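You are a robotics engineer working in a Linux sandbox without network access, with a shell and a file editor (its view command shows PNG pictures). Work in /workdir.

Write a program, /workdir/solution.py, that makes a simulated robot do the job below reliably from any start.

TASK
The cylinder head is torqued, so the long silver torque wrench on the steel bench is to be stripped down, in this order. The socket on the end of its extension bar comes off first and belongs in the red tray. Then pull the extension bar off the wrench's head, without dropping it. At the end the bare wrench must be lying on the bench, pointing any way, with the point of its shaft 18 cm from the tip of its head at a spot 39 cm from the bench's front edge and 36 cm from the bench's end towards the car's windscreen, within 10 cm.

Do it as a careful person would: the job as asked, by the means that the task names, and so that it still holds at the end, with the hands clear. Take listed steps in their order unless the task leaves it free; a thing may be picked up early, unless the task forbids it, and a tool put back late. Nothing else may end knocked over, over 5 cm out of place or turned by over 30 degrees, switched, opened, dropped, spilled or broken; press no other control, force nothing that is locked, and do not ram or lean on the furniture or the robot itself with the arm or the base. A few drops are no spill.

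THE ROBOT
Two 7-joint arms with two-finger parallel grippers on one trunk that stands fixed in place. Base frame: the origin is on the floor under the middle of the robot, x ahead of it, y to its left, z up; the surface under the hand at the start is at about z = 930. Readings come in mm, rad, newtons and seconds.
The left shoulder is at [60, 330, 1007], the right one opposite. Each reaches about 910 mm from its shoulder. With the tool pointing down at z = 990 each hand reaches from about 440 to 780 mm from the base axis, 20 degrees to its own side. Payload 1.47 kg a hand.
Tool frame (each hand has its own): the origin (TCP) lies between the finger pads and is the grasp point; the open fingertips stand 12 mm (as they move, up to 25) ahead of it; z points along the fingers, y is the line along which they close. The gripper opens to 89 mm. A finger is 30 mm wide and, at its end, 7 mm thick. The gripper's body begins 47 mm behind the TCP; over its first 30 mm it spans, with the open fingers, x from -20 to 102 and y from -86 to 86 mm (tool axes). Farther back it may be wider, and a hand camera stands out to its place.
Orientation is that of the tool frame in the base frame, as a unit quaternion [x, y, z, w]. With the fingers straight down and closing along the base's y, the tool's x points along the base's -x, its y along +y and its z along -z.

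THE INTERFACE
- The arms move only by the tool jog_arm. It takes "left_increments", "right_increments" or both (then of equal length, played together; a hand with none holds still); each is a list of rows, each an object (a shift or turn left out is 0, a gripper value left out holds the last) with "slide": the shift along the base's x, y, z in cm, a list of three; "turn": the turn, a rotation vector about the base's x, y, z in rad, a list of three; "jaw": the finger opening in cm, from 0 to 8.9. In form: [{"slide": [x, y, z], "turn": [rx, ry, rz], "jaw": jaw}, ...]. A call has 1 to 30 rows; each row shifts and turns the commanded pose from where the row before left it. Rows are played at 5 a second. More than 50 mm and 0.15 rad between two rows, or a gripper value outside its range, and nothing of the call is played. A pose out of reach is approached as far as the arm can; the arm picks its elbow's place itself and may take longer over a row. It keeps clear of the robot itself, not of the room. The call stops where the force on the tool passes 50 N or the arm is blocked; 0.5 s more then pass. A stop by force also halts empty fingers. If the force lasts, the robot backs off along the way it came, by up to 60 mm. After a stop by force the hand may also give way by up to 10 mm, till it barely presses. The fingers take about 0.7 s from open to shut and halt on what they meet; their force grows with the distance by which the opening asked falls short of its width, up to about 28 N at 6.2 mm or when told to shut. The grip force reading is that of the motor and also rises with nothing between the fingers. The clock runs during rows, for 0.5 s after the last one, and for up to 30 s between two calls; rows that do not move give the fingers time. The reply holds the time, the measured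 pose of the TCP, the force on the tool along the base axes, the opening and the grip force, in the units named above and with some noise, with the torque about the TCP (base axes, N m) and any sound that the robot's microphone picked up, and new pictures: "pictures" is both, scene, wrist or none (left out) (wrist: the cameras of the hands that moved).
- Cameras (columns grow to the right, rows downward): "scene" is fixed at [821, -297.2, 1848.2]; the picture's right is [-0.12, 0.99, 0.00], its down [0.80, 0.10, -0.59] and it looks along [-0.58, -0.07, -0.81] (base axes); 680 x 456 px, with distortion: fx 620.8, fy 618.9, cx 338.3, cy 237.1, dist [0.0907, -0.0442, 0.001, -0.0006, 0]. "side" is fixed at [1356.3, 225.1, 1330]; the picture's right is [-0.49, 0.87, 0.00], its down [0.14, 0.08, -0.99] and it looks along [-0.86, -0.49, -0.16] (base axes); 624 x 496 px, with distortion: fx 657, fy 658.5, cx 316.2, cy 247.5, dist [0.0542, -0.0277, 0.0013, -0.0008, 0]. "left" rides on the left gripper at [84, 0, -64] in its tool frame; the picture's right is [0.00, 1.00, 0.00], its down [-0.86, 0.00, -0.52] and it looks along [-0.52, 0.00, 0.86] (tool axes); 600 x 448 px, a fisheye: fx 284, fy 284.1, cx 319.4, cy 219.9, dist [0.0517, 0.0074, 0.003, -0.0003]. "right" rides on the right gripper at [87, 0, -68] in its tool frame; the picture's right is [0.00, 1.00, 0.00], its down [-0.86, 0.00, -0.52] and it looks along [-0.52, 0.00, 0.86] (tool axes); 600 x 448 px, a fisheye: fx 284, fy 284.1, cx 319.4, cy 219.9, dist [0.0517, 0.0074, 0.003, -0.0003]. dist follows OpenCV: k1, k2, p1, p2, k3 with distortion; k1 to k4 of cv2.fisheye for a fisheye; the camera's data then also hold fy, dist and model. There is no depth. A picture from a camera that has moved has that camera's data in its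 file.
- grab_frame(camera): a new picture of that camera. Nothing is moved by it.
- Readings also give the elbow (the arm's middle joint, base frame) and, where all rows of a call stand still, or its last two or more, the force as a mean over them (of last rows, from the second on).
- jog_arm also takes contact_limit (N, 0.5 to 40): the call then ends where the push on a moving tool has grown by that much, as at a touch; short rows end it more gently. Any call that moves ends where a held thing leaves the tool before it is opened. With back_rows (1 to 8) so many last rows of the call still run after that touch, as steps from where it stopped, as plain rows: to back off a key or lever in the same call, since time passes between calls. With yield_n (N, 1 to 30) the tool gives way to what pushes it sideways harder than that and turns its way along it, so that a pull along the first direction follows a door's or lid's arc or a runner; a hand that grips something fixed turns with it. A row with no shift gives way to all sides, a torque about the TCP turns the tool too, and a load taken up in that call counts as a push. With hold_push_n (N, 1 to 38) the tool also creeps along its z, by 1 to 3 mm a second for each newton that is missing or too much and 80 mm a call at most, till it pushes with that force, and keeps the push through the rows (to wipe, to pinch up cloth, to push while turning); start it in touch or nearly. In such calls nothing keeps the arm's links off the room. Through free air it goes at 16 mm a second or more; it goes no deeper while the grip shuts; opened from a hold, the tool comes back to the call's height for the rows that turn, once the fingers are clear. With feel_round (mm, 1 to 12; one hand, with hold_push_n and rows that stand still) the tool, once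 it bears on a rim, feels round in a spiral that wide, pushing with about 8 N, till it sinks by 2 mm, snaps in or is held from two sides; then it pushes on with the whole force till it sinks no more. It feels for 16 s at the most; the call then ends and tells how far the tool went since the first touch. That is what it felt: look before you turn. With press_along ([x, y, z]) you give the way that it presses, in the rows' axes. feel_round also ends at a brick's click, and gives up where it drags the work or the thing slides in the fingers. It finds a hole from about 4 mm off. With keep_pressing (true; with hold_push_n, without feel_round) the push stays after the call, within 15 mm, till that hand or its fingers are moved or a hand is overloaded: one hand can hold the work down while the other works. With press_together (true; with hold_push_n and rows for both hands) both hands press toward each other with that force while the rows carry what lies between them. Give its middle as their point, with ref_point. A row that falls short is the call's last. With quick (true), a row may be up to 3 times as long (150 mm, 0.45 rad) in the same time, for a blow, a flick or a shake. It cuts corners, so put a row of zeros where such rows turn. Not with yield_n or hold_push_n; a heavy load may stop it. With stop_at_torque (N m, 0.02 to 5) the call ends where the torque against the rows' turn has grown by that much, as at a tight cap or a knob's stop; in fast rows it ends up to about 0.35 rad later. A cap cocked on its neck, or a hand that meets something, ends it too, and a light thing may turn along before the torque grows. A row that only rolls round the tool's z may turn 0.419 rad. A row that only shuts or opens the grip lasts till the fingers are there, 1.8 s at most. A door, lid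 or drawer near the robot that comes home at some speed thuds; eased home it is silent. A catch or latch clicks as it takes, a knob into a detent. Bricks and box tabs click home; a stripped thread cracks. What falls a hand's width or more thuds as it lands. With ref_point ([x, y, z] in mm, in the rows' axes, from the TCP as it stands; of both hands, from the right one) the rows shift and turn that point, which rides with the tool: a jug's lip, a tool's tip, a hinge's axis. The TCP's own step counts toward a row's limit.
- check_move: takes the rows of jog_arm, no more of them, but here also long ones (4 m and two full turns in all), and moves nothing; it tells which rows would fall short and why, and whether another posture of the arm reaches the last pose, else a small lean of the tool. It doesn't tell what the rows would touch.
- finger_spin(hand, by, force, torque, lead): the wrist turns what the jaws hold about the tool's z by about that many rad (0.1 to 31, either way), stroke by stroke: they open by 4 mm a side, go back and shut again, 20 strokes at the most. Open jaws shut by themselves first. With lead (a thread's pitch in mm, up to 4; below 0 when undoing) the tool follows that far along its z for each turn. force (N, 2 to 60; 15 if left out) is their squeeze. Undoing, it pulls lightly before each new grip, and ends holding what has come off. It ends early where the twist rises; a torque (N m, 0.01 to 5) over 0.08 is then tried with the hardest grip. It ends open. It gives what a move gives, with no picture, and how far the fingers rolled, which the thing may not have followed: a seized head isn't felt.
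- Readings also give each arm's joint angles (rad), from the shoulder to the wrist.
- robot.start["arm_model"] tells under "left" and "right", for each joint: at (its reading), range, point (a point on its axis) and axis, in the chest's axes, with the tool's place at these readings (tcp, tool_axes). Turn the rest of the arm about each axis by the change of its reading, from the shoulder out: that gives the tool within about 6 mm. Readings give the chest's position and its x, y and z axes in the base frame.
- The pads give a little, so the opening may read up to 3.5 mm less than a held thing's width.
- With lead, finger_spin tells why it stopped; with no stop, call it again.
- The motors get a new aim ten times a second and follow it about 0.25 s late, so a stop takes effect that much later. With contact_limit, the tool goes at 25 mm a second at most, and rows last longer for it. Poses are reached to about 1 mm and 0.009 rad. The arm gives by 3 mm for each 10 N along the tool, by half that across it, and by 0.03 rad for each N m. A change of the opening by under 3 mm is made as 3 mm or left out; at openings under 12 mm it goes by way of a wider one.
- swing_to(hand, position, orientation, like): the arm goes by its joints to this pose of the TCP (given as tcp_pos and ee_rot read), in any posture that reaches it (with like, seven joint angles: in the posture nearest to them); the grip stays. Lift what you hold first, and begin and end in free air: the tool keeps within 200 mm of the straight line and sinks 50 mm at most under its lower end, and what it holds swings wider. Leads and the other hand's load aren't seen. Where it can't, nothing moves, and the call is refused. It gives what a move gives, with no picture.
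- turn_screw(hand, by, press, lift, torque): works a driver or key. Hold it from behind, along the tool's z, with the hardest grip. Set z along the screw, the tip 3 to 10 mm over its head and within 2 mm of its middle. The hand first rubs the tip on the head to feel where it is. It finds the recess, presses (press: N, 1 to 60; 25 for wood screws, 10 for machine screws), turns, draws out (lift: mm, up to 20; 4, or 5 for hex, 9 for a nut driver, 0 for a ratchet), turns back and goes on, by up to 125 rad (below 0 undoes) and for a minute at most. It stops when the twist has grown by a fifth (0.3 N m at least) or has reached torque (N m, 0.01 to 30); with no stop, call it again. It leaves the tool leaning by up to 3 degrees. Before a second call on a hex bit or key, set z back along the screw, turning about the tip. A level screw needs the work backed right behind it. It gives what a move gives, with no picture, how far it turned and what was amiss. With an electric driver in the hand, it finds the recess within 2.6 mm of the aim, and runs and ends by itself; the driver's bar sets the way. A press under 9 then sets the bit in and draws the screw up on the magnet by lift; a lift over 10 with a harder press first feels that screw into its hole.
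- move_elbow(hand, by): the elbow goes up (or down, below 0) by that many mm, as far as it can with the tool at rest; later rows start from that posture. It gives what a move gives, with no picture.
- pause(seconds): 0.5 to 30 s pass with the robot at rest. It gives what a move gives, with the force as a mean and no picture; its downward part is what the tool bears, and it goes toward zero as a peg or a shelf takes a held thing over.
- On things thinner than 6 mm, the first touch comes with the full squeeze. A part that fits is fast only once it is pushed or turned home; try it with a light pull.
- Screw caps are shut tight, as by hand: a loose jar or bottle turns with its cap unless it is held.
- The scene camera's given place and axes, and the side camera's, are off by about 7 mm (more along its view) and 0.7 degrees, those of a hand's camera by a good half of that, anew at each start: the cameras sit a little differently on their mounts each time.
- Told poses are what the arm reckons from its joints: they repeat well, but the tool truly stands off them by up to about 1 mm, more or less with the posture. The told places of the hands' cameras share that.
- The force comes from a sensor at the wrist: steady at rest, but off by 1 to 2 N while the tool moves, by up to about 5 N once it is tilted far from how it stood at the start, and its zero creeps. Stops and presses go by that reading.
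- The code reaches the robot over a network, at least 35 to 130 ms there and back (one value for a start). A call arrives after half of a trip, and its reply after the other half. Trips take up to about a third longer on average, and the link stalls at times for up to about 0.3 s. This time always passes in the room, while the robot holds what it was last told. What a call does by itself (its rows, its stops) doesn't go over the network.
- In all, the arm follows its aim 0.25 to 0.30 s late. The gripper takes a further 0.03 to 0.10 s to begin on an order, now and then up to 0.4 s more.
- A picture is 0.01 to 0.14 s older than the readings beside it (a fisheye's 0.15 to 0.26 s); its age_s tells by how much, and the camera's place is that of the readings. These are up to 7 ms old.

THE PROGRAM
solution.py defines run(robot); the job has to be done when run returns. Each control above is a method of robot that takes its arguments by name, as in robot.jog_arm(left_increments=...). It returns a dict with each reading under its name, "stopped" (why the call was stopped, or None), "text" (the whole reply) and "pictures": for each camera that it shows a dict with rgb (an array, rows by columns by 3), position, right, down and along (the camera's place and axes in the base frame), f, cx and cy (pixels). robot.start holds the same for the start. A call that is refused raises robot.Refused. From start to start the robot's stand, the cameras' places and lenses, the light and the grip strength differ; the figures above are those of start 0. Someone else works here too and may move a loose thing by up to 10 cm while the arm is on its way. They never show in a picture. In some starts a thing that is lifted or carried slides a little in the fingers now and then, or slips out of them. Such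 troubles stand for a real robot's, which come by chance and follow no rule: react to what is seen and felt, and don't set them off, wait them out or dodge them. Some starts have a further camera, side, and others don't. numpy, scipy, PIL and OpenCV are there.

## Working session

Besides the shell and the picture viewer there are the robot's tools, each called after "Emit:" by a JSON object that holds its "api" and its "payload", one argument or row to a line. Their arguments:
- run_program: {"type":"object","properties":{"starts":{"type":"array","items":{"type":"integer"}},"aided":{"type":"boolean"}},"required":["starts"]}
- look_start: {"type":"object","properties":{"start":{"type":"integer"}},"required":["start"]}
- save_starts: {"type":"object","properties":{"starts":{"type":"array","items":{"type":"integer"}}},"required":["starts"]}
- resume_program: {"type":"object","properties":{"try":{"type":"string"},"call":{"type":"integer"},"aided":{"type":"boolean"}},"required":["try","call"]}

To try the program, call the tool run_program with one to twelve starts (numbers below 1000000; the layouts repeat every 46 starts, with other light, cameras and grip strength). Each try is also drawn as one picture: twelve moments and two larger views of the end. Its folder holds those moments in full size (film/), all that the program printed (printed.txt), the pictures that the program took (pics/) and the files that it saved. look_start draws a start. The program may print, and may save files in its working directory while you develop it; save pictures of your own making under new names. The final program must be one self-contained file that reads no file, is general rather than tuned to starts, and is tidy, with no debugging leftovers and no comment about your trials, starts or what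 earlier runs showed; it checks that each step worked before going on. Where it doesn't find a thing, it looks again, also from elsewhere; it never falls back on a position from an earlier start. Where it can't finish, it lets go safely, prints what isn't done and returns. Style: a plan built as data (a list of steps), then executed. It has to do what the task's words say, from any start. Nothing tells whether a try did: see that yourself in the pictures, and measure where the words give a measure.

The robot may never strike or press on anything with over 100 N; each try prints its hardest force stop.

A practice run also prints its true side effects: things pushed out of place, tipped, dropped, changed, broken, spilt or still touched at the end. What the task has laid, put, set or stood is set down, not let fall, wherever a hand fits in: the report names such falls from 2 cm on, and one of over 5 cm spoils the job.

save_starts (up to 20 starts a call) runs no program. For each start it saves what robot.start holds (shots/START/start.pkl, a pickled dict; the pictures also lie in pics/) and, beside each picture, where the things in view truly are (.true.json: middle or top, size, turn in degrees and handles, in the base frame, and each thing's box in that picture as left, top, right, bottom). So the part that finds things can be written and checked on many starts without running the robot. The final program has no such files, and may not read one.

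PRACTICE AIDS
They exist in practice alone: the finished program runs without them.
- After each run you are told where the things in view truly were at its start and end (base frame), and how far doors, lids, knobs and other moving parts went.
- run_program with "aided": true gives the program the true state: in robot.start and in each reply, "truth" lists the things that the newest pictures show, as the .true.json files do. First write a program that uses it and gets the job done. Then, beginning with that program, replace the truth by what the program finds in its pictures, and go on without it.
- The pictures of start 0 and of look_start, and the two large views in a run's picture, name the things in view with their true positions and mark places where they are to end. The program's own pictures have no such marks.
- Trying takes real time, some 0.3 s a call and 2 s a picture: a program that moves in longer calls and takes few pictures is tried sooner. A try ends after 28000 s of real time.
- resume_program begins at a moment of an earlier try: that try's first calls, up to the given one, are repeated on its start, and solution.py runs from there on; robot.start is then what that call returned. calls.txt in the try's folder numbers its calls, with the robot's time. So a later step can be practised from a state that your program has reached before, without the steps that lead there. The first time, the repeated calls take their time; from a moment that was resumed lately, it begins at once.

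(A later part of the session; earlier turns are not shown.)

```bash
cd /workdir && cat src/e_job*
```

```text
# ---------------------------------------------------------------- the job

# Looks all round: the hands' bearings from their shoulders, and how far out they are.
SWEEPS = [(degrees(0, -48, 48), 330), (degrees(20, 62, -20, -62), 380)]


class Job:
    """What is known of the bench and the parts, and the actions that the plan is made of."""

    def __init__(self, robot):
        self.hands = Hands(robot)
        self.mounts = {hand: np.zeros(6) for hand in HANDS}
        self.overview, self.views = [], []
        self.bench = self.tray = self.wrench = None
        self.located = self.socket_in_tray = self.wrench_at_spot = self.finished = False
        self.mounted, self.carried, self.fallen = [BAR, SOCKET], None, []
        self.in_doubt = False               # whether the top part is still on, after a pull that went wrong
        self.standing = np.empty((0, 4))    # the part that was stood on the bench, as balls
        self.reach = 670.0                  # how far from its shoulder a hand may pull
        self.steady = self.pull = None      # the two hands' grips
        self.tried = []                     # the poses of the grips tried on the top part
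        self.ways_in = {}                   # for each hand that is down at the work, how it came in

    @property
    def top(self):
        return self.mounted[-1].top if self.mounted else 0.0

    def obstacles(self, hand):
        return np.vstack([self.hands.balls(other(hand)), self.wrench.balls(self.top), self.standing])

    def lost(self, name):
        self.located = False
        return Trouble(f"the {name} was not found")

    # ---- getting out of the way

    def rest_pose(self, hand, azimuth=None, radius=330):
        arm = self.hands.arms[hand]
        azimuth = 0.25 * arm.outward if azimuth is None else azimuth
        return Pose(arm.around(azimuth, radius, 380), azimuth, np.radians(57))

    def aloft(self, hand):
        """The hand as it stands but high over the bench, drawn in as far as its reach there needs."""
        arm, here = self.hands.arms[hand], self.hands.pose(hand)
        azimuth = arm.azimuth(here.pos)
        radius = min(level_distance(here.pos, arm.shoulder), 480 + 290 * here.axes[:, 2] @ heading(azimuth))
        return replace(here, pos=arm.around(azimuth, radius, max(LOOK_HEIGHT, here.pos[2] - BENCH_Z)))

    def hovering(self, hand, pose):
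        """The pose raised just clear of the wrench's parts, and drawn in if it is far out."""
        arm = self.hands.arms[hand]
        radius = min(level_distance(pose.pos, arm.shoulder), 600)
        return replace(pose, pos=arm.around(arm.azimuth(pose.pos), radius, max(200, self.top + 55)))

    def rest(self, *which):
        for hand in which or HANDS:
            if np.linalg.norm(self.hands.pose(hand).pos - self.rest_pose(hand).pos) > 10:
                self.hands.go(hand, self.aloft(hand))
                self.hands.swing(hand, self.rest_pose(hand))

    def leave(self, hand):
        """Let go, unless a part is being carried, and go back the way the hand came in."""
        hands, route = self.hands, self.ways_in[hand]
        keep = self.carried is not None and hand == self.pull.hand
        if not keep and 5 < hands.width(hand) < AJAR - 12:
            hands.set_jaw(hand, AJAR - 8)
        here = hands.pose(hand)
        nearest = np.argmin([np.linalg.norm(pose.pos - here.pos) for pose in route])
        first, *further = route[:max(nearest, 1)][::-1]
        hands.go(hand, here.raised(6), first, stride=20.0)
        hands.go(hand, *further or [first], jaw=None if keep else OPEN)
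        del self.ways_in[hand]

    def back_off(self):
        if self.carried and not self.hands.holds(self.pull.hand, self.carried.width):
            print(f"The {self.carried.name} has slipped out of the fingers.")
            self.fallen.append(self.carried)
            self.carried = None
        for hand in reversed(list(self.ways_in)):
            self.leave(hand)

    # ---- looking

    def view(self, hand):
        view = View(self.hands.picture(hand), hand, self.hands)
        view.remount(self.mounts[hand])
        return view

    def look_at(self, target, skew=0.0, hand=None):
        """A view of the target from above, with the hand turned by about skew from facing it."""
        hand = hand or self.hands.by_distance(target)[0]
        self.rest(other(hand))
        facing, up = self.hands.arms[hand].azimuth(target), self.aloft(hand)
        choices = [(share, pitch) for share in (1.0, 0.6, 0.2) for pitch in degrees(45, 55, 65, 75, 85)]
        routes = [[up, Pose(target, facing + share * skew, pitch).viewing(LOOK_HEIGHT)] for share, pitch in choices]
        costs = [1 - share + 2 * (pitch - 1.25) ** 2 for share, pitch in choices]
        self.hands.go(hand, *easiest(self.hands, hand, routes, OPEN, self.obstacles(hand), costs))
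        return self.view(hand)

    def sweep(self, azimuths, radius):
        views = []
        if self.overview:
            self.rest()
        for azimuth in azimuths:
            self.hands.go_together({hand: [self.rest_pose(hand, azimuth, radius)] for hand in HANDS})
            views += [self.view(hand) for hand in HANDS]
        self.hands.go_together({hand: [self.rest_pose(hand)] for hand in HANDS})
        return views

    def survey(self):
        """Look all round with both hands; where that does not show everything, once more from elsewhere."""
        for sweep in SWEEPS:
            views = self.sweep(*sweep)
            bench = find_bench(views)
            if bench is None:
                continue
            self.mounts = mount_errors(views, bench, bench.spot)
            tray = find_tray(views, bench, bench.middle, BENCH_SIZE[0] / 2)
            wrench = tray and find_wrench(views, bench, tray, self.mounted, bench.middle, BENCH_SIZE[0] / 2 - 150,
                                          self.wrench and self.wrench.yaw)
            if wrench:
                self.bench, self.tray, self.wrench, self.located = bench, tray, wrench, True
                self.overview, self.views = self.overview or views, views
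                note('survey', bench.spot, tray.middle, wrench.drive)
                return
        raise Trouble("the bench, the tray and the wrench were not all found")

    def study_wrench(self):
        """Look closely from three sides. After a slip, also see whether the top part came off."""
        hand, last = self.hands.by_distance(self.wrench.drive)[0], self.wrench
        self.views = [self.look_at(last.point(MARK), 0.0, hand)]
        self.views += [self.look_at(last.point(0, self.top), skew, hand) for skew in degrees(-70, 70)]
        self.mounts = mount_errors(self.overview + self.views, self.bench, last.point(MARK))
        sure = self.mounted[:-1] if self.in_doubt else self.mounted
        wrench = find_wrench(self.views, self.bench, self.tray, sure, last.point(WRENCH_LENGTH / 2), 150, last.yaw)
        if wrench is None:
            raise self.lost("wrench")
        if self.in_doubt and not still_mounted(self.views, wrench, self.mounted[-1]):
            self.fallen.append(self.mounted.pop())
        self.wrench, self.in_doubt = wrench, False

    def check_wrench_unmoved(self, *which):
        now = fit_wrench([self.view(hand) for hand in which], self.wrench, self.mounted, AROUND)[1]
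        note('unmoved', level_distance(now.drive, self.wrench.drive))
        if level_distance(now.drive, self.wrench.drive) > 7:
            raise Trouble("the wrench is not where it was")

    def see_tray(self, view):
        tray = find_tray([view], self.bench, self.tray.middle, 150)
        if tray is None:
            raise self.lost("tray")
        self.tray = tray

    def free_room(self):
        """A function that tells, for points of the bench, how far the nearest thing other than the wrench is."""
        taken = find_clutter(self.views, self.wrench.point(MARK), 1000)
        taken = taken[spatial.KDTree(self.wrench.balls()[:, :2]).query(taken[:, :2])[0] > 35]
        tree = spatial.KDTree(np.vstack([taken, self.tray.rim(), self.standing[:, :3]])[:, :2])
        return lambda points: np.where(self.tray.inset(points) < 0, tree.query(points[..., :2])[0], 0)

    # ---- pulling the top part off

    def grips_for(self, wrench, part, spare=0.0):
        return plan_pull(self.hands, wrench, self.tray, part, self.reach - spare, self.tried)

    def set_upright(self):
        """If the wrench has rolled aside, push its top part back upright and lift it straight."""
        hands, part, wrench, lean = self.hands, self.mounted[-1], self.wrench, bar_lean(self.views, self.wrench)
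        if abs(lean) < 0.2:
            return
        hand = hands.by_distance(wrench.drive)[0]
        self.rest(other(hand))
        leaning, upright = wrench.on_bar(part.held_at, lean), wrench.on_bar(part.held_at, -0.15 * lean)
        forks = [Pose(leaning, wrench.yaw + flip, pitch) for flip in (0, np.pi) for pitch in degree_range(50, 130, 10)]
        routes = [[self.aloft(hand), self.hovering(hand, fork), fork.raised(60), fork, replace(fork, pos=upright)]
                  for fork in forks]
        *way_in, fork, grip = easiest(hands, hand, routes, OPEN, hands.balls(other(hand)))
        hands.go(hand, *way_in)
        self.ways_in[hand] = [way_in[1], grip.raised(60), grip]
        hands.creep(hand, fork)
        hands.go(hand, grip, jaw=part.width + 20, stride=4.0)
        hands.set_jaw(hand, 0)
        note('upright', hands.width(hand), hands.force(hand))
        for lift in (10, -10):
            hands.nudge({hand: lift * UP}, 4)
            note('upright', hands.width(hand), hands.force(hand))
        self.leave(hand)
        self.study_wrench()
        if abs(bar_lean(self.views, self.wrench)) > 0.2:
            raise Trouble("the bar still leans")

    def choose_grips(self):
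        pair = self.grips_for(self.wrench, self.mounted[-1])
        if pair is None:
            raise Trouble("the two hands cannot both get at the wrench")
        self.steady, self.pull = pair
        self.tried += [self.steady.pose, self.pull.pose]
        debug_grips(self)

    def line_up(self):
        """Bring both hands to just short of their grips, and look once more."""
        hands, steady, pull = self.hands, self.steady, self.pull
        self.rest(steady.hand)
        hands.go(pull.hand, self.aloft(pull.hand), pull.route[0])
        hands.swing(steady.hand, steady.route[0], steady.postures[0])
        self.ways_in[steady.hand] = steady.route
        hands.go(steady.hand, *steady.route[1:3])
        self.check_wrench_unmoved(*HANDS)

    def hold_bar(self):
        hands, hand, grip = self.hands, self.steady.hand, self.steady.pose
        hands.go(hand, grip.backed(45), jaw=AJAR)
        hands.creep(hand, grip)
        hands.set_jaw(hand, 0)
        if not hands.holds(hand, BAR.width):
            raise Trouble("the bar is not in the fingers")

    def press_head(self):
        hands, hand, press = self.hands, self.steady.hand, self.steady.pose
        hands.set_jaw(hand, 0)
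        hands.go(hand, press.raised(14), stride=10.0, contact_limit=8)
        if not hands.lower(hand, 24, 3):
            raise Trouble("the fingertips did not meet the wrench's head")
        note('pressed at', hands.pose(hand).pos - press.pos)

    def take(self, hand, route, width, jaw=AJAR):
        """Come down along a route and close the fingers on something of this width."""
        self.ways_in[hand] = route
        self.hands.go(hand, route[-2], jaw=jaw)
        self.hands.creep(hand, route[-1])
        self.hands.set_jaw(hand, 0)
        note('took', self.hands.width(hand), self.hands.force(hand))
        if not self.hands.holds(hand, width):
            raise Trouble("the fingers did not close on it")

    def grip_top_part(self):
        self.take(self.pull.hand, self.pull.route, self.mounted[-1].width)

    def pull_apart(self):
        """One hand pulls up while the other bears down, so that the wrench stays on the bench."""
        hands, puller, holder, part = self.hands, self.pull.hand, self.steady.hand, self.mounted[-1]
        free, floor = {hand: hands.force(hand)[2] for hand in HANDS}, hands.pose(puller).pos[2]
        raised = pressed = pull = push = 0.0
        off, self.in_doubt = False, True
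        while not off and pull < 44 and raised < 60:
            press = float(np.clip(0.7 * (min(pull + 4, 40) - push), 0, 6))
            rise = 2.0 if push > min(pull, 38) - 4 or pressed > 50 else 0.0
            hands.nudge({puller: rise * UP, holder: -press * UP})
            raised, pressed = raised + rise, pressed + press
            pull, push = free[puller] - hands.force(puller)[2], hands.force(holder)[2] - free[holder]
            off = hands.pose(puller).pos[2] - floor > 10 and pull < 5
            note('   pull', round(pull, 1), round(push, 1))
        note('pulled', off, raised, pressed, 0, hands.width(puller))
        hands.nudge({puller: (max(DRAW - raised, 0) if off else -raised) * UP, holder: pressed * UP}, 3)
        if not off:
            self.reach = level_distance(hands.arms[puller].shoulder, self.wrench.drive) - 50
            raise Trouble(f"the {part.name} did not come off")
        if not hands.holds(puller, part.width):
            raise Trouble(f"the fingers slipped off the {part.name}")
        self.carried, self.in_doubt, self.tried = self.mounted.pop(), False, []
        del self.ways_in[puller]
        self.leave(holder)

    # ---- setting parts down

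    def set_down(self, over, down):
        """Lower the carried part by touch, for it may have slid in the fingers, and let go."""
        hands, hand = self.hands, self.pull.hand
        self.ways_in[hand] = [down.raised(120), down.raised(50), down]
        hands.go(hand, over, down.raised(30), stride=20.0)
        touched = hands.lower(hand, 42, 3)
        note('set down', touched, hands.pose(hand).pos - down.pos, hands.width(hand))
        if not touched or not hands.holds(hand, self.carried.width):
            raise Trouble(f"the {self.carried.name} did not come to rest")
        self.carried = None
        self.leave(hand)

    def search_for_socket(self):
        """Look closely wherever the bench has changed since the start."""
        for sweep in SWEEPS:
            for place in find_changes(self.overview, self.sweep(*sweep), self.bench):
                found = find_socket([self.look_at(place, skew) for skew in degrees(0, -70, 70)], place, 30)
                if found and min(level_distance(found[0], ball) for ball in self.wrench.balls()) > 20:
                    return found
        raise Trouble("the socket was not found on the bench")

    def regain_socket(self):
        """A socket that got out of the fingers is picked up again, to be set down properly."""
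        if self.carried:
            return
        place, lying = self.search_for_socket()
        self.see_tray(self.look_at(self.tray.middle))
        hand, in_tray = self.hands.by_distance((place + self.tray.middle) / 2)[0], self.tray.inset(place) > 0
        yaws = degree_range(0, 345, 15) if lying is None else (lying, lying + np.pi)
        point = above_bench(place, in_tray * TRAY_FLOOR + SOCKET.held_at - SOCKET.foot - 2)
        routes = [from_above(Pose(point, yaw, pitch)) for yaw in yaws for pitch in degrees(90, 75, 105, 60)]
        jaw, around = SOCKET.width + 14, np.vstack([self.tray.balls(), self.wrench.balls(self.top)])
        grips = ranked_grips(self.hands, hand, routes, jaw, around,
                             np.array([(route[-1].pitch - np.pi / 2) ** 2 for route in routes]))
        if not grips and in_tray:
            self.socket_in_tray = True
            return
        if not grips:
            raise Trouble("the fingers cannot get at the socket")
        self.pull = grips[0]
        self.rest(other(hand))
        self.hands.go(hand, self.aloft(hand), self.pull.route[0])
        self.take(hand, self.pull.route, SOCKET.width, jaw)
        self.carried = SOCKET
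        self.leave(hand)

    def put_socket(self):
        """Carry the socket to where the camera shows the tray, and stand it in the tray's middle."""
        hands, hand = self.hands, self.pull.hand
        now, height = hands.pose(hand), TRAY_FLOOR + SOCKET.held_at - SOCKET.foot
        routes, turns = [], degree_range(-180, 160, 20)
        for turn in turns:
            down = Pose(above_bench(self.tray.middle, height), now.yaw + turn, self.pull.pose.pitch)
            look = down.viewing(160)
            routes.append([now.moved(0.4 * (look.pos - now.pos) * [1, 1, 0]), look, down.raised(50), down])
        aside, look, _, down = easiest(hands, hand, routes, AJAR, self.obstacles(hand), 0.1 * np.abs(turns))
        hands.go(hand, aside, look, stride=25.0)
        self.see_tray(self.view(hand))
        if level_distance(self.tray.middle, down.pos) > 15:
            raise Trouble("the tray is not where it was")
        self.set_down(down.raised(50), down)

    def look_in_tray(self):
        view = self.look_at(self.tray.middle)
        self.see_tray(view)
        found = find_socket([view], self.tray.middle, TRAY_SIZE[0] / 2)
        self.socket_in_tray = found is not None and self.tray.inset(found[0]) > 0

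    def stand_part(self):
        """Stand the carried part on a free patch of the bench, out of the wrench's way."""
        hands, hand, part = self.hands, self.pull.hand, self.carried
        now, height = hands.pose(hand), part.held_at - part.foot
        way = np.vstack([wrench.balls() for wrench in self.wrench.steps_to(self.wrench.marked_at(self.bench.spot), 8)])
        spots = level_grid(self.wrench.drive, 600, 0, 30).reshape(-1, 3)
        room = np.minimum(self.free_room()(spots), self.bench.inset(spots))
        berth = spatial.KDTree(way[:, :2]).query(spots[:, :2])[0]
        travel = np.linalg.norm((spots - now.pos)[:, :2], axis=1)
        costs = 6 * short_of(room, 100) ** 2 + 6 * short_of(berth, 140) ** 2 + travel / 300
        keep, routes = np.argsort(costs)[:40], []
        for spot in spots[keep]:
            turn = hands.arms[hand].azimuth(spot) - hands.arms[hand].azimuth(now.pos)
            down = Pose(above_bench(spot, height), now.yaw + turn, self.pull.pose.pitch)
            routes.append([down.raised(70), down])
        over, down = easiest(hands, hand, routes, AJAR, hands.balls(other(hand)), costs[keep])
        note('stand at', down.pos)
        self.standing = Wrench(down.pos, 0.0).bar_balls(part.top - part.foot)
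        self.set_down(over, down)

    # ---- moving the wrench

    def place_costs(self, places):
        """What it costs to lay the wrench at each place, by the room there and on the way."""
        room, costs = self.free_room(), []
        for place in places:
            way = np.array([wrench.balls()[:, :3] for wrench in self.wrench.steps_to(place, 8)])
            costs.append(8 * short_of(room(way[-1]).min(), 50) ** 2 + 3 * short_of(room(way).min(), 25) ** 2
                         + 8 * short_of(self.bench.inset(way[-1]).min(), 30) ** 2)
        return np.array(costs)

    def carry_wrench(self, places, costs):
        """Take the wrench where it balances and carry it, just clear of the bench, to the easiest of the places."""
        hands, balance = self.hands, BALANCE + sum(part.shifts_balance for part in self.mounted)
        start = self.wrench.point(balance, SHAFT_GRIP_HEIGHT)
        hand = hands.by_distance((start + places[0].point(balance)) / 2)[0]
        self.rest(other(hand))
        around = np.vstack([hands.balls(other(hand)), self.standing, self.tray.balls()])
        routes, prices = [], []
        for flip, pitch in product((0, np.pi), degrees(75, 90, 105)):
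            grip = Pose(start, self.wrench.yaw + flip, pitch)
            gap = hand_gap(grip, AJAR, np.vstack([around, self.wrench.bar_balls(self.top)]))
            for place, cost in zip(places, costs):
                goal = Pose(place.point(balance, SHAFT_GRIP_HEIGHT), place.yaw + flip, pitch)
                routes.append([self.aloft(hand), self.hovering(hand, grip), grip.raised(40), grip, goal.raised(40)])
                prices.append(cost + 4 * (pitch - np.pi / 2) ** 2 + crowding(gap, 25))
        up, above, _, grip, over = easiest(hands, hand, routes, AJAR, around, prices)
        note('carry', hand, grip.pos, over.pos, np.degrees([grip.yaw, over.yaw, grip.pitch]))
        hands.go(hand, up, above)
        self.check_wrench_unmoved(hand)
        self.take(hand, [above, grip.raised(40), grip], SHAFT_WIDTH)
        try:
            hands.go(hand, grip.raised(LIFT), stride=6.0)
            hands.go(hand, over.at_height(hands.pose(hand).pos[2] - BENCH_Z), stride=15.0)
        finally:
            if hands.holds(hand, SHAFT_WIDTH):
                hands.lower(hand, LIFT + 8, 17)
            here = hands.pose(hand)
            note('lowered', here.pos, hands.force(hand))
            yaw = self.wrench.yaw + wrap(here.yaw - grip.yaw)
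            self.wrench = Wrench(above_bench(here.pos - balance * heading(yaw), 0), yaw)
            inward = -60 * heading(hands.arms[hand].azimuth(here.pos))
            self.ways_in[hand] = [here.moved(inward + 110 * UP), here.raised(30), here]
        self.leave(hand)

    def bring_within_reach(self):
        """If the hands cannot both get at the wrench, move it to where they can."""
        if self.grips_for(self.wrench, self.mounted[-1]):
            return
        yaws = (self.wrench.yaw, self.wrench.yaw + wrap(2 * (self.bench.yaw + np.pi / 2 - self.wrench.yaw)) / 2)
        drives, arms = level_grid(self.wrench.drive, 300, 0, 30).reshape(-1, 3), self.hands.arms.values()
        places = [Wrench(drive, yaw) for drive in drives for yaw in yaws]
        near, far = np.sort([[level_distance(arm.shoulder, place.drive) for arm in arms] for place in places]).T
        costs = (self.place_costs(places) + (np.maximum(far - 740, 0) / 100) ** 2
                 + (np.maximum(near - self.reach + 40, 0) / 20) ** 2 + (np.maximum(330 - near, 0) / 50) ** 2
                 + [level_distance(place.drive, self.wrench.drive) / 300 for place in places])
        fit = {}
        for k in np.argsort(costs)[:40:2]:
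            pairs = [self.grips_for(places[k], part, 10) for part in self.mounted]
            if all(pairs):
                fit[k] = costs[k] + sum(grip.cost for pair in pairs for grip in pair)
            if len(fit) == 6:
                break
        if not fit:
            raise Trouble("there is no place where both hands can get at the wrench")
        note('places', [(places[k].drive[:2], round(c, 2)) for k, c in fit.items()])
        self.carry_wrench([places[k] for k in fit], list(fit.values()))
        self.study_wrench()

    def lay_wrench_at_spot(self):
        """Lay the wrench as near to its spot as the things that lie there allow."""
        spot = self.bench.spot
        self.views += [self.look_at(spot)]
        marks = [mark for mark in level_grid(spot, 120, 0, 15).reshape(-1, 3) if level_distance(mark, spot) < 61]
        choices = [(mark, turn) for mark in marks for turn in degrees(0, -12, 12, -25, 25)]
        places = [replace(self.wrench, yaw=self.wrench.yaw + turn).marked_at(mark) for mark, turn in choices]
        costs = self.place_costs(places)
        costs += [2 * (level_distance(mark, spot) / 50) ** 2 + 3 * abs(turn) for mark, turn in choices]
        keep = np.argsort(costs)[:60]
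        self.carry_wrench([places[k] for k in keep], costs[keep])

    def check_spot(self):
        off = level_distance(self.wrench.point(MARK), self.bench.spot)
        note('off spot', off)
        self.wrench_at_spot = off < 70

    def finish(self):
        self.rest()
        self.finished = True


# ---------------------------------------------------------------- the plan

@dataclass(frozen=True)
class Step:
    """Actions that are run in their order, again if need be, until the step's check holds."""
    aim: str
    actions: list
    done: Callable


PLAN = [
    Step("find the bench, the tray and the wrench",
         [Job.survey],
         lambda job: job.located),
    Step("pull the socket off the extension bar",
         [Job.study_wrench, Job.bring_within_reach, Job.set_upright, Job.choose_grips, Job.line_up,
          Job.hold_bar, Job.grip_top_part, Job.pull_apart],
         lambda job: SOCKET not in job.mounted),
    Step("put the socket in the red tray",
         [Job.regain_socket, Job.put_socket, Job.look_in_tray],
         lambda job: job.socket_in_tray),
    Step("pull the extension bar off the wrench",
         [Job.study_wrench, Job.bring_within_reach, Job.set_upright, Job.choose_grips, Job.line_up,
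          Job.press_head, Job.grip_top_part, Job.pull_apart],
         lambda job: BAR not in job.mounted),
    Step("set the extension bar down",
         [Job.stand_part],
         lambda job: job.carried is None),
    Step("lay the wrench at its spot",
         [Job.study_wrench, Job.check_spot, Job.lay_wrench_at_spot, Job.study_wrench, Job.check_spot],
         lambda job: job.wrench_at_spot),
    Step("look the work over and take the hands clear",
         [Job.look_in_tray, Job.finish],
         lambda job: job.finished),
]
TRIES = 5


def attempt(job, actions, done=lambda job: False):
    """Run actions until they are through, the check holds or one of them fails."""
    try:
        for action in actions:
            note('--', round(job.hands.reading["clock"]), action.__name__)
            action(job)
            if done(job):
                return
    except (Trouble, job.hands.robot.Refused) as trouble:
        print(f"{action.__name__}: {trouble}")


def run(robot):
    """Keep taking the plan's first step that is not done, so a step that comes undone is taken again."""
    job, tries = Job(robot), {step.aim: 0 for step in PLAN}
    dev_hook(job)
    while True:
        open_steps = [step for step in PLAN if not step.done(job)]
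        if not open_steps or tries[open_steps[0].aim] == TRIES:
            break
        step = open_steps[0]
        tries[step.aim] += 1
        attempt(job, step.actions, step.done)
        attempt(job, [Job.back_off])
    if open_steps:
        attempt(job, [Job.stand_part] if job.carried else [])
        attempt(job, [Job.back_off, Job.rest])
    missed = [step.aim for step in open_steps]
    if BAR in job.fallen:
        missed.append("keep the extension bar from falling")
    print("Not done: " + "; ".join(missed) if missed else "Done.")
```

```bash
cd /workdir && cat src/a_head.py src/c_grips.py
```

```text
"""Strip the torque wrench: socket into the red tray, extension bar off, bare wrench to its spot.

Lengths are in mm, angles in rad, forces in N, all in the base frame.
"""
from dataclasses import dataclass, replace
from itertools import combinations, product
from typing import Callable

import cv2
import numpy as np
from scipy import optimize, spatial
from scipy.spatial.transform import Rotation

HANDS = ("left", "right")
UP = np.array([0.0, 0.0, 1.0])
BENCH_Z, BENCH_SIZE = 930.0, (1240.0, 700.0)

# The wrench's spot: the shaft's point 180 from the tip goes 390 from the front edge, 360 from the end.
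MARK_FROM_TIP, SPOT_FROM_FRONT, SPOT_FROM_END = 180.0, 390.0, 360.0

# The parts' sizes. Heights are above the bench, lengths run from the drive towards the grip.
HEAD_RADIUS, WRENCH_LENGTH, SHAFT_WIDTH, SHAFT_HEIGHT = 21.0, 460.0, 22.0, 21.0
TRAY_SIZE, TRAY_RIM, TRAY_FLOOR = (130.0, 105.0), 22.0, 4.0
MARK = MARK_FROM_TIP - HEAD_RADIUS

# Along the wrench: where the flat of its head is pressed down, and where it balances when bare.
PRESS_AT, BALANCE = 36.0, 188.0

# Finger openings, and the lower corner of the shut fingertips in the tool frame.
OPEN, AJAR = 89.0, 46.0
FINGERTIP = np.array([-15.0, 0.0, 25.0])


@dataclass(frozen=True)
class Part:
    """A part to pull off. While it is mounted, its ends and the place to hold it are at these heights."""
    name: str
    width: float
    foot: float
    top: float
    held_at: float
    shifts_balance: float


SOCKET = Part("socket", 23.0, 141.0, 180.0, 173.0, -7.0)
BAR = Part("extension bar", 17.0, 31.0, 156.0, 125.0, -26.0)


class Trouble(Exception):
    """A step did not come out as it should."""


def unit(v):
    return np.asarray(v, float) / np.linalg.norm(v)


def heading(angle):
    return np.array([np.cos(angle), np.sin(angle), 0.0])


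def left_of(angle):
    return heading(angle + np.pi / 2)


def bearing(v):
    return float(np.arctan2(v[1], v[0]))


def wrap(angle):
    return (angle + np.pi) % (2 * np.pi) - np.pi


def above_bench(point, height):
    return np.array([point[0], point[1], BENCH_Z + height])


def level_distance(a, b):
    return float(np.hypot(a[0] - b[0], a[1] - b[1]))


def degrees(*values):
    return np.radians(values)


def degree_range(first, last, step):
    return np.radians(np.arange(first, last + step / 2, step))


def short_of(value, wanted):
    """How far a value stays under what is wanted, as a share of it."""
    return np.maximum(wanted - value, 0.0) / wanted


# ---------------------------------------------------------------- choosing two grips that fit together

# The TCP's heights on the shaft, on the bar and for a look; how far the bar stands ahead of it.
SHAFT_GRIP_HEIGHT, BAR_HOLD_HEIGHT, LOOK_HEIGHT, BAR_AHEAD = 29.0, 96.0, 300.0, 10.0

# How far a part is drawn off, and how far the wrench is lifted to be carried.
DRAW, LIFT = 42.0, 24.0


@dataclass(frozen=True)
class Grip:
    """A way to take hold: poses from free air to the grip itself, and a posture for each."""
    hand: str
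    route: list
    postures: np.ndarray
    cost: float

    @property
    def pose(self):
        return self.route[-1]


def other(hand):
    return HANDS[1 - HANDS.index(hand)]


def ranked_grips(hands, hand, routes, jaw, obstacles, costs=0.0):
    """The routes that this hand can follow, easiest first."""
    arm, partner = hands.arms[hand], hands.arms[other(hand)]
    feet = np.vstack([partner.foot, arm.foot])
    strain, trails = arm.follow([route[::-1] for route in routes], arm.seeds(routes[0][-1].pos))
    grips = []
    for route, trail, cost in zip(routes, trails, strain + costs):
        if cost < 8:
            gap = min(min(hand_gap(pose, AJAR, feet), balls_gap(arm.balls(q), partner.foot))
                      for pose, q in zip(route, trail[::-1]))
            cost += crowding(gap, 40) + crowding(hand_gap(route[-1], jaw, obstacles), 10)
            grips.append(Grip(hand, route, trail[::-1], cost))
    return sorted((grip for grip in grips if grip.cost < 8), key=lambda grip: grip.cost)


def from_own_side(arm, ready, grip):
    """A route that comes in low from the arm's own side, under the other arm."""
    azimuth, aside = arm.azimuth(ready.pos), 0.25 * arm.outward
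    gate = replace(grip, pos=arm.around(azimuth, min(level_distance(ready.pos, arm.shoulder), 580), 170))
    return [Pose(arm.around(aside, 540, 320), aside + grip.yaw - azimuth, grip.pitch), gate, ready, grip]


def from_above(grip):
    return [grip.at_height(LOOK_HEIGHT), grip.raised(DRAW), grip]


def bar_holds(hands, hand, wrench, tray):
    """Nearly level grips on the bar, under the socket."""
    arm, middle = hands.arms[hand], wrench.point(0, BAR_HOLD_HEIGHT)
    yaws = arm.azimuth(middle) + degrees(-60, -52, -44, -36, -28, -22, -17, 17, 22, 28, 36, 44, 52, 60)
    poses = [Pose(middle - BAR_AHEAD * heading(yaw), yaw, pitch) for yaw in yaws for pitch in degrees(4, 9)]
    routes = [from_own_side(arm, pose.backed(75).raised(10), pose) for pose in poses]
    return ranked_grips(hands, hand, routes, AJAR, np.vstack([tray.balls(), wrench.balls()]))


def top_pulls(hands, hand, wrench, tray, part):
    """Grips on a part from above, leaning as far as the reach needs."""
    top = wrench.point(0, part.held_at)
    poses = [Pose(top, hands.arms[hand].azimuth(top) + skew, pitch)
             for skew in degree_range(-135, 135, 15) for pitch in degrees(50, 58, 66, 78, 90, 102, 114)]
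    leans = np.array([(pose.pitch - np.pi / 2) ** 2 for pose in poses])
    return ranked_grips(hands, hand, [from_above(pose) for pose in poses], AJAR, tray.balls(), 0.5 * leans)


def head_presses(hands, hand, wrench, tray):
    """Poses in which the shut fingertips rest on the flat of the head, behind the drive."""
    arm, flat = hands.arms[hand], wrench.point(PRESS_AT, BAR.foot)
    poses = [Pose(flat, arm.azimuth(flat) + skew, pitch)
             for skew in degree_range(-60, 60, 10) for pitch in degrees(26, 31, 37, 44, 52)]
    poses = [pose.moved(-pose.axes @ FINGERTIP) for pose in poses]
    routes = [from_own_side(arm, pose.moved(35 * UP - 70 * heading(pose.yaw)), pose) for pose in poses]
    bar = wrench.bar_balls(BAR.top + DRAW)
    costs = np.array([crowding(hand_gap(pose, 0, bar), 14) for pose in poses])
    return ranked_grips(hands, hand, routes, 0, tray.balls(), costs)


def grips_gap(hands, steady, steady_jaw, pull):
    """The least room between the two hands and arms, as one steadies and the other grips."""
    steady_arm = hands.arms[steady.hand].balls(steady.postures[-1])
    pull_arm = np.vstack([hands.arms[pull.hand].balls(q) for q in pull.postures])
    return min(*(hands_gap(steady.pose, steady_jaw, pose, AJAR) for pose in pull.route[-2:]),
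               *(hand_gap(pose, OPEN, pull_arm) - 10 for pose in steady.route[1:]),
               balls_gap(steady_arm, pull_arm), hand_gap(pull.pose, AJAR, steady_arm))


def fresh_first(grips, failed):
    """The grips ranked anew, with those put back that are much like a pose that has failed."""
    def alike(a, b):
        return level_distance(a.pos, b.pos) < 25 and abs(wrap(a.yaw - b.yaw)) < 0.25

    grips = [replace(grip, cost=grip.cost + sum(alike(grip.pose, pose) for pose in failed)) for grip in grips]
    return sorted(grips, key=lambda grip: grip.cost)


def best_pair(hands, steadies, steady_jaw, pulls):
    """The cheapest steadying grip and pulling grip that leave each other room, if any do."""
    best, least = None, 4.0
    for steady in steadies[:16]:
        for pull in pulls[:60]:
            if steady.cost + pull.cost >= least:
                break
            cost = steady.cost + pull.cost + crowding(grips_gap(hands, steady, steady_jaw, pull), 22)
            if cost < least:
                best, least = (steady, pull), cost
    return best


def plan_pull(hands, wrench, tray, part, reach, failed):
    """An arm lifts little at full stretch, so a hand within this reach pulls, and the other bears down."""
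    steadies, jaw = (bar_holds, BAR.width) if part is SOCKET else (head_presses, 0)
    for puller in hands.by_distance(wrench.drive):
        if level_distance(hands.arms[puller].shoulder, wrench.drive) < reach:
            pair = best_pair(hands, fresh_first(steadies(hands, other(puller), wrench, tray), failed), jaw,
                             fresh_first(top_pulls(hands, puller, wrench, tray, part), failed))
            if pair:
                return pair
    return None
```

```bash
cd /workdir && cat src/b_arm.py
```

```text
# ---------------------------------------------------------------- things and poses

@dataclass(frozen=True)
class Pose:
    """A tool pose whose fingers close on the level. They point along yaw, pitch below the level."""
    pos: np.ndarray
    yaw: float
    pitch: float

    @property
    def axes(self):
        ahead, side = heading(self.yaw), -left_of(self.yaw)
        sin, cos = np.sin(self.pitch), np.cos(self.pitch)
        return np.column_stack([sin * ahead + cos * UP, side, cos * ahead - sin * UP])

    def moved(self, shift):
        return replace(self, pos=self.pos + shift)

    def raised(self, by):
        return self.moved(by * UP)

    def backed(self, by):
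        return self.moved(-by * self.axes[:, 2])

    def at_height(self, height):
        return replace(self, pos=above_bench(self.pos, height))

    def unwound(self, near):
        return replace(self, yaw=near + wrap(self.yaw - near))

    def steps_to(self, goal, count):
        return [Pose(self.pos + s * (goal.pos - self.pos), self.yaw + s * (goal.yaw - self.yaw),
                     self.pitch + s * (goal.pitch - self.pitch)) for s in np.arange(1, count + 1) / count]

    def viewing(self, height):
        """The pose at this height from which the hand's camera shows this one's place, clear of the fingers."""
        pose = self.moved(-30 * self.axes[:, 0])
        return pose.backed((BENCH_Z + height - pose.pos[2]) / np.sin(self.pitch))


@dataclass(frozen=True)
class Wrench:
    """The wrench by its drive's place on the bench and the direction from there to its grip."""
    drive: np.ndarray
    yaw: float

    def point(self, along, height=SHAFT_HEIGHT):
        return above_bench(self.drive + along * heading(self.yaw), height)

    def on_bar(self, height, lean):
        """A point of the bar, with the wrench rolled by lean to its left."""
        return self.point(0) + (height - SHAFT_HEIGHT) * (np.cos(lean) * UP + np.sin(lean) * left_of(self.yaw))

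    def marked_at(self, point):
        return replace(self, drive=above_bench(point - MARK * heading(self.yaw), 0))

    def steps_to(self, place, count):
        return [Wrench(self.drive + s * (place.drive - self.drive), self.yaw + s * wrap(place.yaw - self.yaw))
                for s in np.linspace(0, 1, count)]

    def balls(self, top=0.0):
        lying = [[*self.point(s), 12 if 50 < s < 235 else 17] for s in np.arange(0, WRENCH_LENGTH, 12)]
        return np.vstack([lying, self.bar_balls(top)])

    def bar_balls(self, top):
        return np.array([[*self.point(0, h), 11] for h in np.arange(top - 10, BAR.foot, -10)]).reshape(-1, 4)


@dataclass(frozen=True)
class Tray:
    middle: np.ndarray
    yaw: float

    def rim(self, count=12):
        a, b = TRAY_SIZE[0] / 2 * heading(self.yaw), TRAY_SIZE[1] / 2 * left_of(self.yaw)
        run = np.linspace(-1, 1, count)[:, None]
        return above_bench(self.middle, TRAY_RIM) + np.vstack([a + run * b, -a + run * b, b + run * a, -b + run * a])

    def balls(self):
        return np.array([[*(p - 6 * UP), 6] for p in self.rim()])

    def inset(self, points):
        """How far points lie inside the tray's rim."""
        place = (points - self.middle) @ np.column_stack([heading(self.yaw), left_of(self.yaw)])
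        return (np.divide(TRAY_SIZE, 2) - np.abs(place)).min(-1)


@dataclass(frozen=True)
class Bench:
    """The bench by its front corner at the windscreen's end and the direction from front to back."""
    corner: np.ndarray
    yaw: float

    def point(self, from_end, from_front):
        return above_bench(self.corner + from_end * left_of(self.yaw) + from_front * heading(self.yaw), 0)

    def inset(self, points):
        """How far points lie inside the bench's edges."""
        place = (points - self.point(0, 0)) @ np.column_stack([left_of(self.yaw), heading(self.yaw)])
        return np.minimum(place, BENCH_SIZE - place).min(-1)

    @property
    def middle(self):
        return self.point(*np.divide(BENCH_SIZE, 2))

    @property
    def spot(self):
        return self.point(SPOT_FROM_END, SPOT_FROM_FRONT)


# ---------------------------------------------------------------- the robot's shape and reach

def hand_boxes(jaw):
    """The hand as boxes (low corner, high corner) in its tool frame; the first two are the fingers."""
    half, tip, knuckle = jaw / 2, 25 - 13 * (jaw / OPEN) ** 2, 52 + 0.39 * jaw
    return np.array([
        [[-15, half, -20], [15, half + 10, tip]], [[-15, -half - 10, -20], [15, -half, tip]],
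        [[-18, half, -47], [18, half + 26, -20]], [[-18, -half - 26, -47], [18, -half, -20]],
        [[-20, -knuckle, -80], [20, knuckle, -40]], [[-24, -54, -70], [24, 54, -47]],
        [[-38, -54, -150], [38, 54, -70]], [[-42, -42, -275], [42, 42, -150]],
        [[36, -15, -120], [104, 15, -50]], [[-72, -22, -118], [-36, 22, -70]]], float)


def hand_balls(pose, jaw):
    """Points along the edges of the hand's boxes, as balls (x, y, z, radius) of no size."""
    low, high = hand_boxes(jaw).transpose(1, 0, 2)
    grid = np.stack(np.meshgrid(*[np.linspace(0, 1, 5)] * 3), -1).reshape(-1, 3)
    edges = grid[(grid % 1 == 0).sum(1) >= 2]
    points = (low[:, None] + edges * (high - low)[:, None]).reshape(-1, 3) @ pose.axes.T + pose.pos
    return np.column_stack([points, np.zeros(len(points))])


def hand_gap(pose, jaw, balls):
    """The least distance between the hand and the balls."""
    local = ((balls[:, :3] - pose.pos) @ pose.axes)[:, None]
    boxes = hand_boxes(jaw)
    over = np.maximum(boxes[:, 0] - local, local - boxes[:, 1])
    distance = np.linalg.norm(np.maximum(over, 0), axis=2) + np.minimum(over.max(2), 0)
    return float((distance - balls[:, 3:]).min())


def hands_gap(a, jaw_a, b, jaw_b):
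    return min(hand_gap(a, jaw_a, hand_balls(b, jaw_b)), hand_gap(b, jaw_b, hand_balls(a, jaw_a)))


def balls_gap(a, b):
    return float((np.linalg.norm(a[:, None, :3] - b[:, :3], axis=2) - a[:, 3:] - b[:, 3]).min())


class Arm:
    """One arm's kinematics, for many postures at once."""

    def __init__(self, start, hand):
        model = start["arm_model"][hand]
        chest, origin = np.array(start["chest axes"], float), np.array(start["chest position"], float)
        self.rest = np.array(model["at"])
        self.low, self.high = np.array(model["range"]).T
        self.points = np.array(model["point"]) @ chest + origin
        self.axes = np.array([unit(axis) for axis in model["axis"]]) @ chest
        self.tcp = np.array(model["tcp"]) @ chest + origin
        self.tool = Rotation.from_matrix((np.array(model["tool_axes"]) @ chest).T).as_matrix()
        self.shoulder = self.points[0]
        self.outward = np.sign(self.shoulder[1])
        self.foot = self.balls(self.rest)[:8]

    def forward(self, q):
        """The tool's place and axes, and each joint's point and axis."""
        turn, shift = np.tile(np.eye(3), (len(q), 1, 1)), np.zeros((len(q), 3))
        points, axes = np.empty((2, len(q), 7, 3))
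        for j in range(7):
            points[:, j], axes[:, j] = turn @ self.points[j] + shift, turn @ self.axes[j]
            turn = turn @ Rotation.from_rotvec((q[:, j, None] - self.rest[j]) * self.axes[j]).as_matrix()
            shift = points[:, j] - turn @ self.points[j]
        return turn @ self.tcp + shift, turn @ self.tool, points, axes

    def inverse(self, pos, axes, q, rounds):
        """Postures near q that reach the poses, and which of them do."""
        for _ in range(rounds):
            tcp, tool, points, pivots = self.forward(q)
            twist = Rotation.from_matrix(axes @ tool.transpose(0, 2, 1)).as_rotvec()
            error = np.hstack([(pos - tcp) / 300, twist])
            rates = np.concatenate([np.cross(pivots, tcp[:, None] - points) / 300, pivots], 2)
            damped = rates.transpose(0, 2, 1) @ rates + 0.002 * np.eye(6)
            step = (rates @ np.linalg.solve(damped, error[..., None]))[..., 0]
            step /= np.maximum(np.abs(step).max(1, keepdims=True) / 0.4, 1)
            q = np.clip(q + step, self.low + 0.05, self.high - 0.05)
        return q, np.linalg.norm(error, axis=1) < 0.006

    def strain(self, q):
        """How awkward postures are: near a limit, stretched, elbow swung aside or wrist near the bench."""
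        points = self.forward(q)[2]
        room = np.minimum(q - self.low, self.high - q)
        stretch = np.linalg.norm(points[:, 4] - self.shoulder, axis=1)
        return (3 * short_of(room, 0.6).sum(1) ** 2 + 3 * short_of(650 - stretch, 30) ** 2 + 0.5 * q[:, 2] ** 2
                + 6 * short_of(points[:, 3:5, 2].min(1) - BENCH_Z - 60, 80) ** 2)

    def follow(self, routes, seeds):
        """For each route of poses: its least strain (infinite if out of reach) and the postures along it."""
        q = np.tile(seeds, (len(routes), 1))
        strain, trail = np.zeros(len(q)), []
        for poses in zip(*routes):
            pos = np.repeat([pose.pos for pose in poses], len(seeds), 0)
            axes = np.repeat([pose.axes for pose in poses], len(seeds), 0)
            q, reached = self.inverse(pos, axes, q, 14 if trail else 35)
            strain = np.maximum(strain, np.where(reached, self.strain(q), np.inf))
            trail.append(q)
        best = strain.reshape(len(routes), -1).argmin(1) + len(seeds) * np.arange(len(routes))
        return strain[best], np.stack(trail, 1)[best]

    def seeds(self, point):
        """Elbow-up postures that face a point, with the wrist bent down or to either side, as first guesses."""
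        first = self.azimuth(point) * np.sign(self.axes[0][2])
        wrists = [(0, 1.3, -1.5), (0, 1.3, 1.5), (-1, 0.7, 1), (1, 0.7, -1), (-2, 0.7, 2), (2, 0.7, -2)]
        return np.array([[first, 0.4, 0, 1.5, *wrist] for wrist in wrists])

    def balls(self, q):
        """The arm from its foot to its wrist as balls, and the shoulder's housing at its side."""
        points, axes = (each[0] for each in self.forward(np.array([q]))[2:])
        links = ((points[0] - 250 * UP, points[0], 62), (points[0], points[3], 62), (points[3], points[4], 54))
        return np.array([*([*p, radius] for a, b, radius in links for p in np.linspace(a, b, 8)),
                         [*(points[0] - 55 * axes[1]), 72]])

    def azimuth(self, point):
        return bearing(point - self.shoulder)

    def around(self, azimuth, radius, height):
        return above_bench(self.shoulder + radius * heading(azimuth), height)


# ---------------------------------------------------------------- moving the hands

class Hands:
    """The robot's controls, in terms of poses."""

    def __init__(self, robot):
        self.robot, self.reading = robot, robot.start
        self.arms = {hand: Arm(robot.start, hand) for hand in HANDS}

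    def joints(self, hand):
        return np.array(self.reading[hand + "_joint angles"], float)

    def force(self, hand):
        return np.array(self.reading[hand + "_force"], float)

    def width(self, hand):
        return self.reading[hand + "_gripper_width"]

    def axes(self, hand):
        return Rotation.from_quat(self.reading[hand + "_ee_rot"]).as_matrix()

    def pose(self, hand):
        axes = self.axes(hand)
        yaw = bearing(axes[:, 1]) + np.pi / 2
        pitch = np.arctan2(-axes[2, 2], axes[:, 2] @ heading(yaw))
        return Pose(np.array(self.reading[hand + "_tcp_pos"], float), yaw, float(pitch))

    def balls(self, hand):
        """The arm and its hand as they stand."""
        return np.vstack([self.arms[hand].balls(self.joints(hand)), hand_balls(self.pose(hand), self.width(hand))])

    def by_distance(self, point):
        return sorted(HANDS, key=lambda hand: level_distance(self.arms[hand].shoulder, point))

    def legs(self, hand, route):
        """A route's legs from where the hand stands. The yaw turns the way round that the last joint allows."""
        arm, q, here = self.arms[hand], self.joints(hand), self.pose(hand)
        rolled = arm.azimuth(here.pos) + q[6] * arm.forward(q[None])[3][0, 6, 2]
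        poses = [here.unwound(rolled), *(pose.unwound(arm.azimuth(pose.pos)) for pose in route)]
        return list(zip(poses, poses[1:]))

    def path(self, hand, route, stride):
        """Poses one row apart along a route."""
        poses = []
        for a, b in self.legs(hand, route):
            rows = max(np.linalg.norm(b.pos - a.pos) / stride, np.hypot(b.yaw - a.yaw, b.pitch - a.pitch) / 0.12, 1)
            poses += a.steps_to(b, int(np.ceil(rows)))
        return poses

    def rows(self, hand, poses, jaw):
        pos, axes, rows = self.pose(hand).pos, self.axes(hand), []
        for pose in poses:
            rows.append({"slide": ((pose.pos - pos) / 10).tolist(),
                         "turn": Rotation.from_matrix(pose.axes @ axes.T).as_rotvec().tolist()})
            pos, axes = pose.pos, pose.axes
        if jaw is not None:
            rows[0]["jaw"] = jaw / 10
        return rows

    def play(self, rows, **options):
        """Play each hand's rows together; tells why the robot stopped early, if it did."""
        count = max(map(len, rows.values()))
        rows = {hand: own + [{}] * (count - len(own)) for hand, own in rows.items()}
        for first in range(0, count, 30):
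            part = {hand + "_increments": own[first:first + 30] for hand, own in rows.items()}
            self.reading = self.robot.jog_arm(**part, **options)
            if self.reading["stopped"]:
                return self.reading["stopped"]
        return None

    def go_together(self, routes, jaw=None, stride=40.0, **options):
        rows = {hand: self.rows(hand, self.path(hand, route, stride), jaw) for hand, route in routes.items()}
        stopped = self.play(rows, **options)
        if stopped:
            raise Trouble(stopped)
        for hand, route in routes.items():
            if np.linalg.norm(self.pose(hand).pos - route[-1].pos) > 15:
                raise Trouble(f"the {hand} hand did not get where it was sent")

    def go(self, hand, *route, **options):
        self.go_together({hand: route}, **options)

    def creep(self, hand, goal):
        """A slow last approach that ends at any touch."""
        self.go(hand, goal, stride=8.0, contact_limit=8)

    def lower(self, hand, depth, touch):
        """Go down until something is felt; tells whether it was."""
        count = int(np.ceil(depth / 3))
        return bool(self.play({hand: [{"slide": [0, 0, -depth / count / 10]}] * count}, contact_limit=touch))

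    def nudge(self, shifts, count=1):
        """Shift the hands' aims, which under load is not the same as their places, and let them settle."""
        return self.play({hand: [{"slide": (np.asarray(shift) / count / 10).tolist()}] * count + [{}, {}]
                          for hand, shift in shifts.items()})

    def set_jaw(self, hand, jaw):
        self.play({hand: [{"jaw": jaw / 10}, {}, {}]})

    def holds(self, hand, width):
        return -4.0 < self.width(hand) - width < 3.0

    def swing(self, hand, pose, posture=None):
        if posture is None:
            posture = self.arms[hand].follow([[pose]], self.arms[hand].seeds(pose.pos))[1][0, 0]
        self.reading = self.robot.swing_to(hand=hand, position=pose.pos.tolist(), like=posture.tolist(),
                                           orientation=Rotation.from_matrix(pose.axes).as_quat().tolist())
        if self.reading["stopped"]:
            raise Trouble(self.reading["stopped"])

    def picture(self, hand):
        """A wrist picture, taken once the hand is at rest."""
        self.reading = self.robot.pause(seconds=0.5)
        return self.robot.grab_frame(camera=hand)["pictures"][hand]


def crowding(gap, wanted):
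    """The cost of passing something with this gap."""
    return 6 * short_of(gap, wanted) ** 2 if gap > 3 else np.inf


def easiest(hands, hand, routes, jaw, obstacles, costs=None):
    """Of the routes from where the hand stands, the one that is best within reach and clear."""
    arm = hands.arms[hand]
    paths = [[pose for a, b in hands.legs(hand, route) for pose in a.steps_to(b, 6)] for route in routes]
    strain, trails = arm.follow(paths, hands.joints(hand)[None])
    cost = strain + (0 if costs is None else np.asarray(costs))
    best, least = None, np.inf
    for k in np.argsort(cost):
        if cost[k] >= least:
            break
        gap = min(min(hand_gap(pose, jaw, obstacles), balls_gap(arm.balls(q), obstacles))
                  for pose, q in zip(paths[k], trails[k]))
        if cost[k] + crowding(gap, 25) < least:
            best, least = routes[k], cost[k] + crowding(gap, 25)
    if best is None:
        raise Trouble(f"the {hand} hand has no clear way there")
    return best
```

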